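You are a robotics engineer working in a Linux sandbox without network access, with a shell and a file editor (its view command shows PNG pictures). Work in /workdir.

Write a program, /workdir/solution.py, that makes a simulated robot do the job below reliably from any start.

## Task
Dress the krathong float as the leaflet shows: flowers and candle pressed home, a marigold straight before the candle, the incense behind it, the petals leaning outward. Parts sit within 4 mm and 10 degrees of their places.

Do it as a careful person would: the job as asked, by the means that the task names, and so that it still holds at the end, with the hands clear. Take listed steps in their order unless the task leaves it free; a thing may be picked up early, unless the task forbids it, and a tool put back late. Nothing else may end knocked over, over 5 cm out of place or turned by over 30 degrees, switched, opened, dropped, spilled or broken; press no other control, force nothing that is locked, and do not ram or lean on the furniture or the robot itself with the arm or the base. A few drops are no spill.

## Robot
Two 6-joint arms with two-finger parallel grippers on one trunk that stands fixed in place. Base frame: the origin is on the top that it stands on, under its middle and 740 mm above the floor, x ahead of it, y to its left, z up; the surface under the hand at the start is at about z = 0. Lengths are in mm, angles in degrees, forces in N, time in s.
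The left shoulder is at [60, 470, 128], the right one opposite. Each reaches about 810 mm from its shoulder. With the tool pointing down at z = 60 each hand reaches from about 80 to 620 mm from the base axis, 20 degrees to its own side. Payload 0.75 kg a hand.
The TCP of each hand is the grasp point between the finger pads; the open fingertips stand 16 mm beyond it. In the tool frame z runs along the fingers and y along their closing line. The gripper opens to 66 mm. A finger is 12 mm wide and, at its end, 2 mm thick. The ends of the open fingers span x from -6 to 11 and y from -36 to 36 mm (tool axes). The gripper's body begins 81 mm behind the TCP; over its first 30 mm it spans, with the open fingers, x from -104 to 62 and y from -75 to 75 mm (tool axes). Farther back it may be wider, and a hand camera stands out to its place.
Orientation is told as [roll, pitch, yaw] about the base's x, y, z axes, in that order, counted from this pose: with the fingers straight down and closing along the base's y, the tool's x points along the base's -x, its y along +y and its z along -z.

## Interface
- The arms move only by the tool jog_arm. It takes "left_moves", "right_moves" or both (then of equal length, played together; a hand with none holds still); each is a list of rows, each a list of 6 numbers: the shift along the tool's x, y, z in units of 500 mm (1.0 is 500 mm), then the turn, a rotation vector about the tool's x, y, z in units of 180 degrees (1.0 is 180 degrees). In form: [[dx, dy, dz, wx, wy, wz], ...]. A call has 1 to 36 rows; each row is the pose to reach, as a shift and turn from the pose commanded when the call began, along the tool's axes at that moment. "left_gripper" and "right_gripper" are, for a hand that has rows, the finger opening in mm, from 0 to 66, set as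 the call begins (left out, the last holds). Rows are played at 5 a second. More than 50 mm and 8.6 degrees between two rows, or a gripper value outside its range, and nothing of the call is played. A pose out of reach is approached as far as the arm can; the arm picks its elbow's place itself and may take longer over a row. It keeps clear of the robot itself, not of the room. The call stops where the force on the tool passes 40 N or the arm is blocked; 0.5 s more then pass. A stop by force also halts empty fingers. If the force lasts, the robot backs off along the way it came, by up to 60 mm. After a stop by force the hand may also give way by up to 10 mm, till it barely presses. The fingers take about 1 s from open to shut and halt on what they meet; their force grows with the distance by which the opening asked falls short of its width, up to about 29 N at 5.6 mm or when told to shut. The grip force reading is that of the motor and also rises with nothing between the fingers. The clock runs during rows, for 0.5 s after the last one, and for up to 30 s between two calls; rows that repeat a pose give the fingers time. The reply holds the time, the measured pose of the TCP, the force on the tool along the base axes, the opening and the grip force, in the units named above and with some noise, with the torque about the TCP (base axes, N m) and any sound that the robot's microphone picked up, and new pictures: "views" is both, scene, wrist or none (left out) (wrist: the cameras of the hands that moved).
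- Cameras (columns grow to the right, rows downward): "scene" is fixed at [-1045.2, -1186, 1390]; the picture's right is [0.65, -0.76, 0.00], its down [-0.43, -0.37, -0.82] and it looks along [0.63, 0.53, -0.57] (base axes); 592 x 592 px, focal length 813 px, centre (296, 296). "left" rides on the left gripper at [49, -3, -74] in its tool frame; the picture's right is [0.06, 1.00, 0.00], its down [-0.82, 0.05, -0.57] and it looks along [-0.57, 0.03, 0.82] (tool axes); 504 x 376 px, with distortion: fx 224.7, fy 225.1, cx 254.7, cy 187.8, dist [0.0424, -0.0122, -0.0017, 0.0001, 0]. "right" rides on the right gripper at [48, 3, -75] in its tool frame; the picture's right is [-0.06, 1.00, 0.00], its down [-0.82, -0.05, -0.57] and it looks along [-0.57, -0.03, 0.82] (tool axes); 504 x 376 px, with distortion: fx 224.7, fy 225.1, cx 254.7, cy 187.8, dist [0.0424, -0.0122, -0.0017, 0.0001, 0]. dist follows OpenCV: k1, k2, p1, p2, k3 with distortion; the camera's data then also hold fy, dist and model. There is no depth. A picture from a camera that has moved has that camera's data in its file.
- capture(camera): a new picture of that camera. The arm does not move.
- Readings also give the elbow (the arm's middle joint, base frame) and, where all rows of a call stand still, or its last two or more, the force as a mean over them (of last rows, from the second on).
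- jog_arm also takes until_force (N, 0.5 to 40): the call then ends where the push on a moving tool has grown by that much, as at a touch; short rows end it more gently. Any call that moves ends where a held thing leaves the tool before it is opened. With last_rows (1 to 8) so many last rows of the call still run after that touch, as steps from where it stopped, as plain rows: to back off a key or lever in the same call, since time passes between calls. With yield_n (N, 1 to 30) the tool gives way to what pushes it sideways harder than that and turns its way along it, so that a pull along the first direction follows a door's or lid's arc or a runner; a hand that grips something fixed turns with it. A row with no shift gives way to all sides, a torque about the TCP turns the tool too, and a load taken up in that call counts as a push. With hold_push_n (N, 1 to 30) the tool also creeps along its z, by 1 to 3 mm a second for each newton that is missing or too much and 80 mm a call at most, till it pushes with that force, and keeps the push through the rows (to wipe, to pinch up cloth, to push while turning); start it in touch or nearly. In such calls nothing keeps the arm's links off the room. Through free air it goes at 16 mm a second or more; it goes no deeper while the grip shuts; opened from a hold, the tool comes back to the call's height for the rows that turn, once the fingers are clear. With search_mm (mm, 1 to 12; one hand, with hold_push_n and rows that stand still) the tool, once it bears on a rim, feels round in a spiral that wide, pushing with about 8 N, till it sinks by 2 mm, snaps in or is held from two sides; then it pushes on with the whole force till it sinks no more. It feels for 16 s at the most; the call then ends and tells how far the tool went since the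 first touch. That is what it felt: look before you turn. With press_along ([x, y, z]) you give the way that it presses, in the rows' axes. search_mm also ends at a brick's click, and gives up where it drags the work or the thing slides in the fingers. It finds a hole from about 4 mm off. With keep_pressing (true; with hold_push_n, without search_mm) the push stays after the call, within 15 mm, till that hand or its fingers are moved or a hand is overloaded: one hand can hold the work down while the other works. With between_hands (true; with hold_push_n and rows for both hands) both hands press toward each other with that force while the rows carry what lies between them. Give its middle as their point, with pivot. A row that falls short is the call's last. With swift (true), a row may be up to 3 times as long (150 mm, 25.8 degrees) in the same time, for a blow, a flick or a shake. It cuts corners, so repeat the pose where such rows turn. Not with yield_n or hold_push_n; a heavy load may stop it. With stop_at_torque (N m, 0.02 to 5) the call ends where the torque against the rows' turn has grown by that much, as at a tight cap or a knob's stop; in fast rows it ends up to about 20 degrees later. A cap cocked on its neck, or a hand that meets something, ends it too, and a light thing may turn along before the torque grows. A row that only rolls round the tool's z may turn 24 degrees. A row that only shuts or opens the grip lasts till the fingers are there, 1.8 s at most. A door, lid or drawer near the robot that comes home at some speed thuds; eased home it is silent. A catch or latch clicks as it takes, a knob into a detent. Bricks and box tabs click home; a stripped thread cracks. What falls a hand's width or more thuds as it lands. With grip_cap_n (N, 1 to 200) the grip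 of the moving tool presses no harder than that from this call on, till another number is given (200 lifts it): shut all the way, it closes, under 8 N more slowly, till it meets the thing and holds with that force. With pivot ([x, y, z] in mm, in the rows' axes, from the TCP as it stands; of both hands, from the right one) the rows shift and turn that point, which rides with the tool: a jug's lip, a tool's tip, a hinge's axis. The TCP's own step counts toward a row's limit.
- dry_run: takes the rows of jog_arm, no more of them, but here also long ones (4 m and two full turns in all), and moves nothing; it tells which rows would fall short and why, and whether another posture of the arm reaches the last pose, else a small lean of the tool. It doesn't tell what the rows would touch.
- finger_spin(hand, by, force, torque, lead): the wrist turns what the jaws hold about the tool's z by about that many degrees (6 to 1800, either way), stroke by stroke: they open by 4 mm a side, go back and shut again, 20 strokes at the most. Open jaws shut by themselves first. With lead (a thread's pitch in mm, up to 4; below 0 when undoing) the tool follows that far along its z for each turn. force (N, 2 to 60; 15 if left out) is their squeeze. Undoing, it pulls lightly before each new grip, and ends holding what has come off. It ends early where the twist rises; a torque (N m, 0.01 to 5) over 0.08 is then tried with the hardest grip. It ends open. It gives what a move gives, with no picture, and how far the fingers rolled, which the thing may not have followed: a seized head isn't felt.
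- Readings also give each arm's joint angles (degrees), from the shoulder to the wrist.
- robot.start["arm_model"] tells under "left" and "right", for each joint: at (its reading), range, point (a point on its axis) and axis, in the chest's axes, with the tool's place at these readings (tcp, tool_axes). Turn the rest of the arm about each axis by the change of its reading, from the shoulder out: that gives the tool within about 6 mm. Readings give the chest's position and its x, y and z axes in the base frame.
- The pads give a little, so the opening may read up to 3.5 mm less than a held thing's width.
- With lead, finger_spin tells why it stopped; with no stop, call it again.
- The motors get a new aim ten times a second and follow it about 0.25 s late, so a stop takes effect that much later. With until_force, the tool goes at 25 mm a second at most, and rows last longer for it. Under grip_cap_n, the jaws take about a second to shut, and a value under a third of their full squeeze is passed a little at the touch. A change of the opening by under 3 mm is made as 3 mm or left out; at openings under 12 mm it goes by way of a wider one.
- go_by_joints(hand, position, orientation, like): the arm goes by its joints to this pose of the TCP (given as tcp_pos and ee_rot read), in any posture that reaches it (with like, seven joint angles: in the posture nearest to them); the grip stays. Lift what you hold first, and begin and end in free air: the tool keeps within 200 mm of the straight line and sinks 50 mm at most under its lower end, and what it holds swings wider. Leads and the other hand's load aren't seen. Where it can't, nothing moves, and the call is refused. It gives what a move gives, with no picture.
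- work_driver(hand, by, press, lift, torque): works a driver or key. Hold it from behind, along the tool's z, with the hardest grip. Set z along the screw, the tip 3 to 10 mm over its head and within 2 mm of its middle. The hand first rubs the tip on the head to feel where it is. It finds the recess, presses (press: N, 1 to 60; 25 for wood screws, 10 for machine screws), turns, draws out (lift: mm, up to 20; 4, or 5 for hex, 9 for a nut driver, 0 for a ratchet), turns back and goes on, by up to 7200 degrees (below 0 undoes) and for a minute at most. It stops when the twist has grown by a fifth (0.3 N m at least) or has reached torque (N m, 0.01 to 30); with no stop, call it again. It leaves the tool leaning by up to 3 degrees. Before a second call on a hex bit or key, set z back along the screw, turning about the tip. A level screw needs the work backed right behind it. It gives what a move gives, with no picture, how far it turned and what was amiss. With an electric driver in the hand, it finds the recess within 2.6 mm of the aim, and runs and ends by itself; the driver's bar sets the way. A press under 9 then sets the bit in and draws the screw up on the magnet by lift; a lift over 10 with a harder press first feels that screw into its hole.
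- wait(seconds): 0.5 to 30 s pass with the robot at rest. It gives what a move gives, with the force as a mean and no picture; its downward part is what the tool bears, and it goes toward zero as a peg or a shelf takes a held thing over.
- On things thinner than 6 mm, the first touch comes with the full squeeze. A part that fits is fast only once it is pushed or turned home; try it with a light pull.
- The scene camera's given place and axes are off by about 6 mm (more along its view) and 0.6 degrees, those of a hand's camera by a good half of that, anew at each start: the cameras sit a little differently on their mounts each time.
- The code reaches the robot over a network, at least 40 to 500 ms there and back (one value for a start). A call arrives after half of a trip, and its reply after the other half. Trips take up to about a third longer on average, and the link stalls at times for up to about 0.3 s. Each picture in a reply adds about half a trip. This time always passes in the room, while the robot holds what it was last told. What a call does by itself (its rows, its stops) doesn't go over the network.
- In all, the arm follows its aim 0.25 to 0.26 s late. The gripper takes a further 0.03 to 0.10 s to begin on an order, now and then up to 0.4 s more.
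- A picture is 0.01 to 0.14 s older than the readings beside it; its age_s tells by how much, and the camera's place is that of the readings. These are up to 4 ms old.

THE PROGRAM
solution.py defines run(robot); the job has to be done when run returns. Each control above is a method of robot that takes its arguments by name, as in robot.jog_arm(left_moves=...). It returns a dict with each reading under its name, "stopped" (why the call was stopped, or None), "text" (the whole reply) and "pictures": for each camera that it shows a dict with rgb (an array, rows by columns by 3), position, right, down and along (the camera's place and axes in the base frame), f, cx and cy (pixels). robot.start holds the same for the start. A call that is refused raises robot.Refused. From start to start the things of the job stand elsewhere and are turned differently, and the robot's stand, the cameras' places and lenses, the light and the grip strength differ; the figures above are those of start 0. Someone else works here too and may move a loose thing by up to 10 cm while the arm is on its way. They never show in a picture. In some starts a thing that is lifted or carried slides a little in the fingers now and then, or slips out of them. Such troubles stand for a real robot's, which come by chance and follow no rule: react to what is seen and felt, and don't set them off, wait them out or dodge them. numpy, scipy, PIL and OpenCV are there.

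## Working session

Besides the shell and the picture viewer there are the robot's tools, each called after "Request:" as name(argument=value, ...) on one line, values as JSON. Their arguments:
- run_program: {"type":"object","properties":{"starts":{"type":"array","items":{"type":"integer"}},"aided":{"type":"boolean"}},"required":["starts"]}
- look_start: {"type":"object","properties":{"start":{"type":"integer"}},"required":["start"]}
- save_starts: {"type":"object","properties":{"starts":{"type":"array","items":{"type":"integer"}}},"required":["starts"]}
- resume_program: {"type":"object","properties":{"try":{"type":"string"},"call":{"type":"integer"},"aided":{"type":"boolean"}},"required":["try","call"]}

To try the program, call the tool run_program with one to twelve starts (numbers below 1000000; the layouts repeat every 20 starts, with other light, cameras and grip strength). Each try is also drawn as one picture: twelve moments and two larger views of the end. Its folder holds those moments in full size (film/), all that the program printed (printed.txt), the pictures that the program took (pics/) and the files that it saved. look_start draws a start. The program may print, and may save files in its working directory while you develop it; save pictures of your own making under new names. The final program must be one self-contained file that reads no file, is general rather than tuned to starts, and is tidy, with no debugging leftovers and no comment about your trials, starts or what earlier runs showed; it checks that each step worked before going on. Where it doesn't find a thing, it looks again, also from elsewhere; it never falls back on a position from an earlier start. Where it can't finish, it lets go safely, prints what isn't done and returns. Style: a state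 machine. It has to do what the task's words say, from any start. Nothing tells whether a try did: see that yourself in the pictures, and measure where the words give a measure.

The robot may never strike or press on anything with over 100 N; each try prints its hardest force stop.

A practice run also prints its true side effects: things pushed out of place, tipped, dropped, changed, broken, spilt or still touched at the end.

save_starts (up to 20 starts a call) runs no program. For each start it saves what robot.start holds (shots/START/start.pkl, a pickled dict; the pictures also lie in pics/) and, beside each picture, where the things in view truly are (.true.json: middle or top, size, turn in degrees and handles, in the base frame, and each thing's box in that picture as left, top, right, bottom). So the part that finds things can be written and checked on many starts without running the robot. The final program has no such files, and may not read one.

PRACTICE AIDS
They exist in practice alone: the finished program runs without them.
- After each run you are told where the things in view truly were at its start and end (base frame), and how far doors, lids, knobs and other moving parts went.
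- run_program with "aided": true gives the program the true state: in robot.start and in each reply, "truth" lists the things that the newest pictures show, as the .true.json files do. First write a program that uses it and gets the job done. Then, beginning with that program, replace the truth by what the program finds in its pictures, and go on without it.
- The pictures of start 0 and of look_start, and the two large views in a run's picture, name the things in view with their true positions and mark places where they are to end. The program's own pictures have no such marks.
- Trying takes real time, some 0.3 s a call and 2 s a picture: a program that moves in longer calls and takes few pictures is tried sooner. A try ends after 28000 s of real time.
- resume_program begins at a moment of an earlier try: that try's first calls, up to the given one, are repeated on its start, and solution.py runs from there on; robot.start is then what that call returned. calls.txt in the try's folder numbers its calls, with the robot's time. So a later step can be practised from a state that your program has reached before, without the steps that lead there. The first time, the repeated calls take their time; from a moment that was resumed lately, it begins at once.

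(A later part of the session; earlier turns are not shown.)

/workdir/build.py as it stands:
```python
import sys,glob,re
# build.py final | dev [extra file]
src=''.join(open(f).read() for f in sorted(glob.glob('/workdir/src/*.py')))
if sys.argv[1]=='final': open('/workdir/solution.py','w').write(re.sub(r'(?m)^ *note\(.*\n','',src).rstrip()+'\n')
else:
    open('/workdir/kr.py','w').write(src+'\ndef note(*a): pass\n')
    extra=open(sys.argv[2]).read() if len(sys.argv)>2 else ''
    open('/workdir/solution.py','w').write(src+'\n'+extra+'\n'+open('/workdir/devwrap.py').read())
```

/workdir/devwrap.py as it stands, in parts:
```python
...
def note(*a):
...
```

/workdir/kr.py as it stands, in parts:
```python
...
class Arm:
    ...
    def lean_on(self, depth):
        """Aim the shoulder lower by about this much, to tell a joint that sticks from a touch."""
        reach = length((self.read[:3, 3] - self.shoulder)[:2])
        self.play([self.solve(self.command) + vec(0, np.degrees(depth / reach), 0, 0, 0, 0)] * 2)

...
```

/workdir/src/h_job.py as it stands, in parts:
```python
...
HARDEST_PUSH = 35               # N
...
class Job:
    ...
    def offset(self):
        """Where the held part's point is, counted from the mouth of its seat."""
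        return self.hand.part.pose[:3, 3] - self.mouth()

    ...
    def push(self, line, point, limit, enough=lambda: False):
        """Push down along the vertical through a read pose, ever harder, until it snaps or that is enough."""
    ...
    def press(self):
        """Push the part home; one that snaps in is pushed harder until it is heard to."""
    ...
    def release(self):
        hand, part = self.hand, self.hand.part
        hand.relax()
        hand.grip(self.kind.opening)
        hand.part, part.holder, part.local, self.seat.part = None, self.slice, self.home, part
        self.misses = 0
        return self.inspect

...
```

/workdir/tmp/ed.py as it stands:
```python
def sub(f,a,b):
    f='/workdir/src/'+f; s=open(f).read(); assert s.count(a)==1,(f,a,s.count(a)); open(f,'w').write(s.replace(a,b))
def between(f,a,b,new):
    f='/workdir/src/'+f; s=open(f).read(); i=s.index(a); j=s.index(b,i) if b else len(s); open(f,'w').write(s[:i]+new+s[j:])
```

```bash
cd /workdir && cat src/e_parts.py
```

```text
# ---------------------------------------------------------------- the parts
# A part's origin is the point of its pin or tab, with z up; a petal leans toward its x.

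BLADE = shift(0, 0, 18) @ rot_y(10.5)
BLADE_OUTLINE = ((0, 26), (10, 26), (20, 26), (32, 22), (44, 18), (55.5, 9.5), (67, 1))     # height, half width
SLIDES = vec(0, 4, 8, 12, 16)               # how far a petal may have slid out of the fingers,
SLIDE_TOLLS = vec(0, 2, 2, 3, 4.5)          # and how unlikely that is, as a logarithm


def ring(radius, height, count=12):
    angles = np.arange(count) * 2 * np.pi / count
    return np.c_[radius * np.cos(angles), radius * np.sin(angles), np.full(count, height)]


def box(half_x, half_y, low, high):
    return np.array([[x, y, z] for x in (-half_x, half_x) for y in (-half_y, half_y) for z in (low, high)], float)


def rod(radius, low, high):
    return np.vstack([ring(radius, z) for z in np.linspace(low, high, int((high - low) / 5) + 2)])


def pompom(radius, half_height, middle, squareness):
    """A flower head: something between a ball and a cube."""
    sphere = np.vstack([ring(np.cos(a), np.sin(a), 24) for a in np.radians(np.arange(-80, 81, 20))])
    sphere /= np.linalg.norm(sphere, squareness, axis=1, keepdims=True)
    return sphere * vec(radius, radius, half_height) + vec(0, 0, middle)


def blade():
    return apply(BLADE, [[x, y * width, z] for z, width in BLADE_OUTLINE
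                         for x in (-2, 2.3) for y in (-1, -0.5, 0, 0.5, 1)])


def grips(yaws, reach, *choices, frame=np.eye(4)):
    """Tolls and tool poses for a part: each choice is a height on it and a lean, the best one first.

    The part lies this far along the fingers.
    """
    return [(0.3 * rank, frame @ hand_pose(height * UP, yaw, lean) @ shift(-1, 0, -reach))
            for rank, (height, lean) in enumerate(choices) for yaw in yaws]


@dataclass
class Kind:
    name: str
    side: str               # the hand that sets it
    colour: str
    body: np.ndarray        # points all over what shows of it when it stands
    stem: np.ndarray        # and over its pin or tab
    depth: float            # how deep it stands in its rack and in the slice
    snaps: bool
    grips: list             # tolls and tool poses in which to take it when it stands
    opening: float          # to go round it and to let it go
    shut: float             # the opening asked to hold it; flowers and petals would be crushed by less
    squeeze: float          # the grip's greatest force
    widths: tuple           # the least and the greatest opening that reads when it is held
    pin: tuple = ()         # where its pin shows above the point, its radius, and the colour weights that find it

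    @property
    def core(self):
        """Points well inside its outline."""
        return 0.75 * self.body + 0.25 * self.body.mean(axis=0)


SQUARE, ROUND = range(0, 360, 90), range(0, 360, 12)
KINDS = {kind.name: kind for kind in (
    Kind("marigold", "right", "orange", pompom(15.9, 11.4, 32.4, 3.0), rod(1.4, 0, 21), 20, True,
         grips(SQUARE, 9, (33, 35)), 42, 21, 20, (21.8, 36), (9, 1.4, (0, -1, 0))),
    Kind("amaranth", "right", "purple", pompom(11.1, 11.0, 31.3, 2.7), rod(1.4, 0, 21), 20, True,
         grips(SQUARE, 9.5, (32, 35)), 30, 13.8, 14, (14.4, 26), (11, 1.4, (0, -1, 0))),
    Kind("candle", "right", "yellow", rod(6.8, 20.2, 90), rod(1.8, 0, 20), 20, True,
         grips(ROUND, 2, (68, 32)), 26, 0, 20, (9, 16), (10, 1.8, (0, -1, 0))),
    Kind("incense", "right", "wood", rod(2.45, 45, 140), rod(1.5, 0, 45), 22, False,
         grips(ROUND, 3, (88, 28), (106, 22), (131, 14)), 15, 0, 28, (1.8, 7), (30, 1.5, (1, -1, 0))),
    Kind("petal", "left", "green", blade(), box(1.3, 10, 0, 18), 18, False,
         grips((-90, 90), 0, (44, 0), (44, 12), (44, 24), (44, -12), frame=BLADE @ shift(0.45, 0, 0)),
         26, 1.5, 20, (3, 9)))}


class Part:
    """A part on a pin, placed relative to whatever holds it: a rack, a hand, the slice or the table."""

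    spread = vec(2, 0.8, 0.7, 1.5, 2.5, 0.5)        # how far it may have moved in the fingers

    def __init__(self, kind, holder, local):
        self.kind, self.holder, self.local = KINDS[kind], holder, local
        self.rack, self.place = holder, local       # where it belongs until it is set
        self.taken = self.gripped = None        # how it sat in the hand at first, and when that was last sure
        self.doubts = 0         # how often it was not found in its place
        self.tried = []         # the grips that have been tried on it
        self.missed = []        # the poses in the slice for which it did not go in

    @property
    def pose(self):
        return self.holder.pose @ self.local

    def backed(self, grip, distance):
        """A tool pose on the part, drawn back along the part's length."""
        return shift(self.pose[:3, 2] * distance) @ grip

    def hover(self, grip):
        """Where the hand stops to look before it goes to a grip, with the fingertips above the part."""
        extra = max(self.kind.body[:, 2].max() - grip[2, 3] - 27, 0) * bool(self.kind.pin)
        pose = self.pose @ grip
        return self.backed(shift(unit(pose[:3, 0] * vec(1, 1, 0)) * extra / 2) @ pose, 55 + extra)

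    def squared(self, local):
        """The turn by which closing fingers lay the part in their middle plane."""
        return np.cross(local[:3, 2], unit(local[:3, 2] * vec(1, 0, 1)))

    def taken_by(self, hand, spot):
        """Pass into a hand whose fingers meet at this spot."""
        local = inverse(hand.pose) @ self.pose
        spot = apply(local, spot)
        self.holder, self.local = hand, nudge(local, np.r_[0, -spot[1], 0, np.degrees(self.squared(local))], spot)
        self.taken = self.gripped = self.local
        return self

    def match(self, view, pose, reach):
        return weighted(trace(view, *silhouette(view, apply(pose, self.kind.body), 3.0), self.kind.colour, reach), 0.12)

    def shown(self, view):
        """The share of the part that has its colour in the view, of what the fingers leave to see.

        A part that does not snap in may lean a little in its seat.
        """
        leans = [0.0] if self.kind.snaps else np.linspace(-4.5, 4.5, 7)
        points = np.array([apply(nudge(self.pose, vec(0, 0, 0, x, y, 0), apply(self.pose, 10 * UP)), self.kind.core)
                           for x in leans for y in leans])
        free = view.shows(view.project(points)) * (1 - view.share("black", points))
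        coloured = view.share(self.kind.colour, points) * free
        return float((coloured.sum(axis=1) / np.maximum(free.sum(axis=1), 5)).max())

    def stands(self, view):
        """Whether the part shows in its place to the hand that has just let go of it."""
        return self.shown(view) > 0.4

    def axes(self, view):
        """The axes along which spread is told."""
        return rot_z(heading(view.pose[:, 2]))

    def match_held(self, view, pose, reach):
        return self.match(view, pose, reach)

    def ends(self, view, pose, frame):
        """Rows like those of trace for the marks that tell where the part's point is, and how far it has slid."""
        point = trace_pin(view, pose, *self.kind.pin)
        return None if point is None else pin_down(np.zeros((1, 3)), [point], 6.0), 0.0

    def slid(self, distance):
        """The part's pose if it has slid this far out along the fingers."""
        return self.holder.pose @ shift(0, 0, distance) @ self.gripped

    def track_in_hand(self, view):
        """Find how the part sits between the fingers, starting from how it was gripped."""
        frame = shift(self.holder.pose[:3, 3]) @ self.axes(view)
        fit = Fit(view, self.pose, lambda pose, reach: self.match_held(view, pose, reach), self.spread, (14, 6, 3),
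                  frame)
        ends, slide = self.ends(view, fit.pose, frame)
        if ends is not None:
            def match(pose, reach):
                return np.vstack([self.match_held(view, pose, reach), np.c_[apply(pose, ends[:, :3]), ends[:, 3:]]])
            fit = Fit(view, self.slid(slide), match, self.spread, (20, 6, 3), frame)
        note('in hand', fit.change, 'slide', slide, fit.count, len(fit.misses), ends is not None and fit.misses[-len(ends):])
        if length((fit.change / self.spread)) < 6:
            self.local = inverse(self.holder.pose) @ fit.pose

    def bumped(self, error):
        """The point has met something, and was this much higher than it seemed."""
        self.local = self.gripped = inverse(self.holder.pose) @ raised(self.pose, error)


class Petal(Part):
    """A petal is held by its faces, so the hand's camera sees only the strip of its near edge."""

    spread = vec(0.4, 1.2, 1.6, 1.5, 0.8, 0.6)
    votes = 0       # for the side to which a loose petal is taken to bend

    def claim(self, views, place):
        """How well the petal is accounted for elsewhere than lying at this place."""
        if self.holder is not self.rack or self.doubts > 1:
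            return 0.0
        return np.mean([self.shown(view) for view in views]) + min(length((self.pose[:3, 3] - place)[:2]) / 100, 1)

    def locate(self, view, spread, width=52.0):
        """Find a petal, squeezed to this width and bent either way, by its outline; tell whether that fits."""
        bodies = [body * vec(1, width / 52, 1) for body in (self.kind.body, self.kind.stem)]
        points, steps = apply(self.pose, np.vstack(bodies)), np.linspace(-2, 2, 9) * spread[1]
        moves = sorted((view.pose[:3, :3] @ vec(x, y, 0) for x in steps for y in steps), key=length)
        guess = shift(max(moves, key=lambda move: view.share("green", points + move).mean() - length(move) / 300))
        guess = guess @ self.pose

        def match(pose, reach):
            return weighted(np.vstack([trace(view, *silhouette(view, apply(pose, body), 3.0), "green", reach, "other")
                                       for body in bodies]), 0.3)
        fits = [Fit(view, pose, match, spread, (16, 8, 4, 2), guess @ BLADE @ shift(0, 0, 25))
                for pose in (guess, guess @ BLADE @ rot_z(180) @ inverse(BLADE))]
        expected = len(silhouette(view, apply(guess, bodies[0]), 3.0)[0])
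        note('locate', [fit.count for fit in fits], expected, self.votes, (guess - self.pose)[:3, 3], fits[0].change)
        if max(fit.count for fit in fits) < 0.6 * expected:
            return False
        self.votes += fits[0].count - fits[1].count
        self.local, self.votes = inverse(self.holder.pose) @ fits[self.votes < 0].pose, abs(self.votes)
        return True

    def stands(self, view):
        beyond = apply(self.pose @ BLADE, [[11, y, z] for y in (-15, 0, 15) for z in (25, 35, 45)])
        note('beyond', float(view.share("green", beyond).mean()))
        return super().stands(view) and view.share("green", beyond).mean() < 0.5

    def backed(self, grip, distance):
        return shift((self.pose @ BLADE)[:3, 2] * distance) @ grip

    def squared(self, local):
        face = (local @ BLADE)[:3, 0]
        return np.cross(face, vec(0, np.sign(face[1]), 0))

    def axes(self, view):
        return shift(-(self.pose @ BLADE)[:3, 3]) @ self.pose @ BLADE

    def edge(self, view, pose, *corners):
        """Corners of the outline on the camera's side, in the part's frame."""
        near = np.sign(apply(inverse(pose), view.pose[:3, 3])[1])
        return apply(BLADE, [[0, near * BLADE_OUTLINE[k][1], BLADE_OUTLINE[k][0]] for k in corners])

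    def match_held(self, view, pose, reach):
        low, high = apply(pose, self.edge(view, pose, 2, 4))
        middle, rows = low + (high - low) * np.linspace(0.08, 0.62, 14)[:, None], []
        across = unit(view.project(high) - view.project(low))[::-1] * vec(1, -1)
        for face in np.outer((-2, 2), (pose @ BLADE)[:3, 0]):
            outward = np.sign(across @ (view.project(low + face) - view.project(low)))
            rows.append(trace_rise(view, middle + face, outward * across, min(reach, 6) / 2 + 0.5))
        return weighted(np.vstack(rows), 0.5)

    def bumped(self, error):
        super().bumped(error)
        self.spread = vec(0.4, 1.0, 1.5, 5.0, 0.8, 0.6)

    def ends(self, view, pose, frame):
        """The strip has three marks: the apex, the widest point, where it turns pale, and the base."""
        marks = self.edge(view, pose, 6, 2, 0)
        marks[0, 1] *= -1
        apex, widest, _ = view.project(apply(pose, marks))
        down = unit(widest - apex)

        def distances(pose):
            return (view.project(apply(pose, marks)) - apex) @ down
        expected = np.array([distances(self.slid(slide)) for slide in SLIDES])
        scatter = np.array([distances(frame @ nudge(np.eye(4), move) @ inverse(frame) @ self.slid(0)) - expected[0]
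                            for move in np.diag(self.spread)[1:4]])
        steps = colour_steps(view, apex, down, 45 - expected[0, 0], expected[0, 2] + 35)
        found, noise, slide = read_marks(steps, expected, scatter.T @ scatter)
        rows = [[*marks[k], *down, *(apex + distance * down), 1.2 / noise[k] ** 2] for k, distance in found.items()]
        return np.array(rows) if rows else None, slide


def read_marks(steps, expected, covariance):
    """Take colour steps along a petal's strip for its marks, in the likeliest way.

    expected holds the marks' distances after each of SLIDES. Gives the distances of the marks that show, their
    errors and the slide. The two lower marks may merge into one; the strip between the marks is plain.
    """
    upper = [step for step in steps if step[0] < expected[-1, 0] + 25] + [None]
    lower = [step for step in steps if step[0] > expected[-1, 1] - 30] + [None]
    best = (-np.inf, {}, None, 0.0)
    for apex, widest, base in itertools.product(upper, lower, lower):
        if not (widest or base) or widest and base and not 0 <= base[0] - widest[0] < 22:
            continue
        found = {k: step[0] for k, step in enumerate((apex, widest, base)) if step}
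        noise, used = vec(0.8, 0.5, 2.5 if base is widest else 0.65), {apex, widest, base} - {None}
        passed = [strength for distance, strength in set(steps) - used
                  if found.get(0, expected[-1, 0] + 10) < distance < max(found.values())]
        evidence = (sum(min(np.log(strength / 0.3), 2.6) for _, strength in used) + 1.7 * (base is widest)
                    - np.log(np.maximum(passed, 1)).sum())
        spread = (covariance + np.diag(noise ** 2))[np.ix_([*found], [*found])]
        misses = [*found.values()] - expected[:, [*found]]
        merits = (1.5 * evidence - np.log(np.linalg.det(spread / 25)) / 2 - SLIDE_TOLLS
                  - 5 * np.log1p((misses @ np.linalg.inv(spread) * misses).sum(axis=1) / 7))
        if merits.max() > best[0]:
            best = (merits.max(), found, noise, np.average(SLIDES, weights=np.exp(merits - merits.max())))
    return best[1:]
```

```bash
cd /workdir/tmp && python - <<'EOF'
from ed import *
between('h_job.py','    def press(self):','    def release(self):','''    def press(self):
        """Push the part home: one that snaps in until it is heard to, a petal, which bruises, only lightly."""
        hand, kind = self.hand, self.kind
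        point = hand.part.local[:3, 3]
        if kind.snaps:
            self.push(self.line, point, HARDEST_PUSH)
            return self.release

        def seated():
            return self.offset()[2] < 1.5 - kind.depth and hand.force[2] > 5
        if kind.pin:
            self.push(self.line, point, 11, seated)
        else:
            for _ in range(5):
                if seated() or hand.force[2] > 7:
                    break
                hand.lean_on(2.5)
                note('lean', self.offset()[2], hand.force)
        short = self.offset()[2] + kind.depth
        return self.back_off if short > 4.5 and self.misses < 6 or kind.pin and short < -8 else self.release

''')
EOF
cd /workdir && python build.py dev
cat devwrap.py
```

```text
# ---- development recorder
import pickle as _pk, traceback as _tb, sys as _sys, builtins as _bi, time as _time
_OUT=open('notes.txt','w'); _LOG=[]
def print(*a,**k):
    with np.printoptions(precision=1,suppress=True,linewidth=220): _bi.print(f'[{len(_LOG)}]',*a,file=_OUT,flush=True)
def note(*a):
    if globals().get("QUIET"): return
    if len(a)==1 and isinstance(a[0],View):
        h=_sys._getframe(1).f_locals['self']; e=_LOG[-1]; e['view']=a[0].pose.copy(); e['white']=h.white; e['mount']=h.mount.copy(); e['doubt']=a[0].doubt; e['width']=h.width
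        if h.part: e['part']=(h.part.kind.name,h.part.local.copy()); e['gripped']=copy.copy(h.part.gripped)
        j=_JOB[0]
        e['things']=[None if t.pose is None else t.pose.copy() for t in (j.slice,*j.bench.racks)]; e['filled']=[x.part is not None for x in j.slice.seats]
        e['racked']=[isinstance(p.holder,Rack) for p in j.bench.parts[:20]]; e['seat']=j.seat and j.slice.seats.index(j.seat)
        return
    print(*[round(x,2) if isinstance(x,float) else '' if isinstance(x,View) else x for x in a])
_JOB=[None]; _init=Job.__init__
def _keep(self,robot): _JOB[0]=self; _init(self,robot)
Job.__init__=_keep
class _Rec:
    def __init__(s,r):
        s.r=r; s.Refused=r.Refused; s.start=dict(r.start)
        if 'arm_model' not in s.start: s.start['arm_model']=_pk.load(open('/workdir/shots/10/start.pkl','rb'))['arm_model']
    def __getattr__(s,n):
        def f(**kw):
            r=getattr(s.r,n)(**kw); fr=_sys._getframe(1); names=[]
            while fr and len(names)<12: names.append(fr.f_code.co_name); fr=fr.f_back
            names=[x for x in names if x not in('send','follow','play','look','run','<module>','_run_code','_run_module_code','run_path','_run_module_as_main')]
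            d=dict(r); d.update(call=n,kw=kw,tag='<'.join(names[:3]),cpu=_time.process_time()); _LOG.append(d); return r
        return f
_run=run
def run(robot):
    rec=_Rec(robot)
    try: _run(rec)
    except Exception: print(_tb.format_exc())
    finally:
        _pk.dump(_LOG,open('log.pkl','wb')); _pk.dump(rec.start,open('start.pkl','wb'))
        _OUT.flush(); _bi.print(''.join(open('notes.txt').readlines()[-2:])[-160:])
_give=Job.give_up
def give_up(self):
    note('GIVEUP',self.kind and self.kind.name)
    if self.hand.part or len(self.surveyed)<2 or globals().get('STRICT'): return _give(self)
    self.slice.seats.remove(self.bench.open_seats(self.hand,self.kind)[0]); self.effort=0; self.seat=None
    return self.choose
Job.give_up=give_up
```

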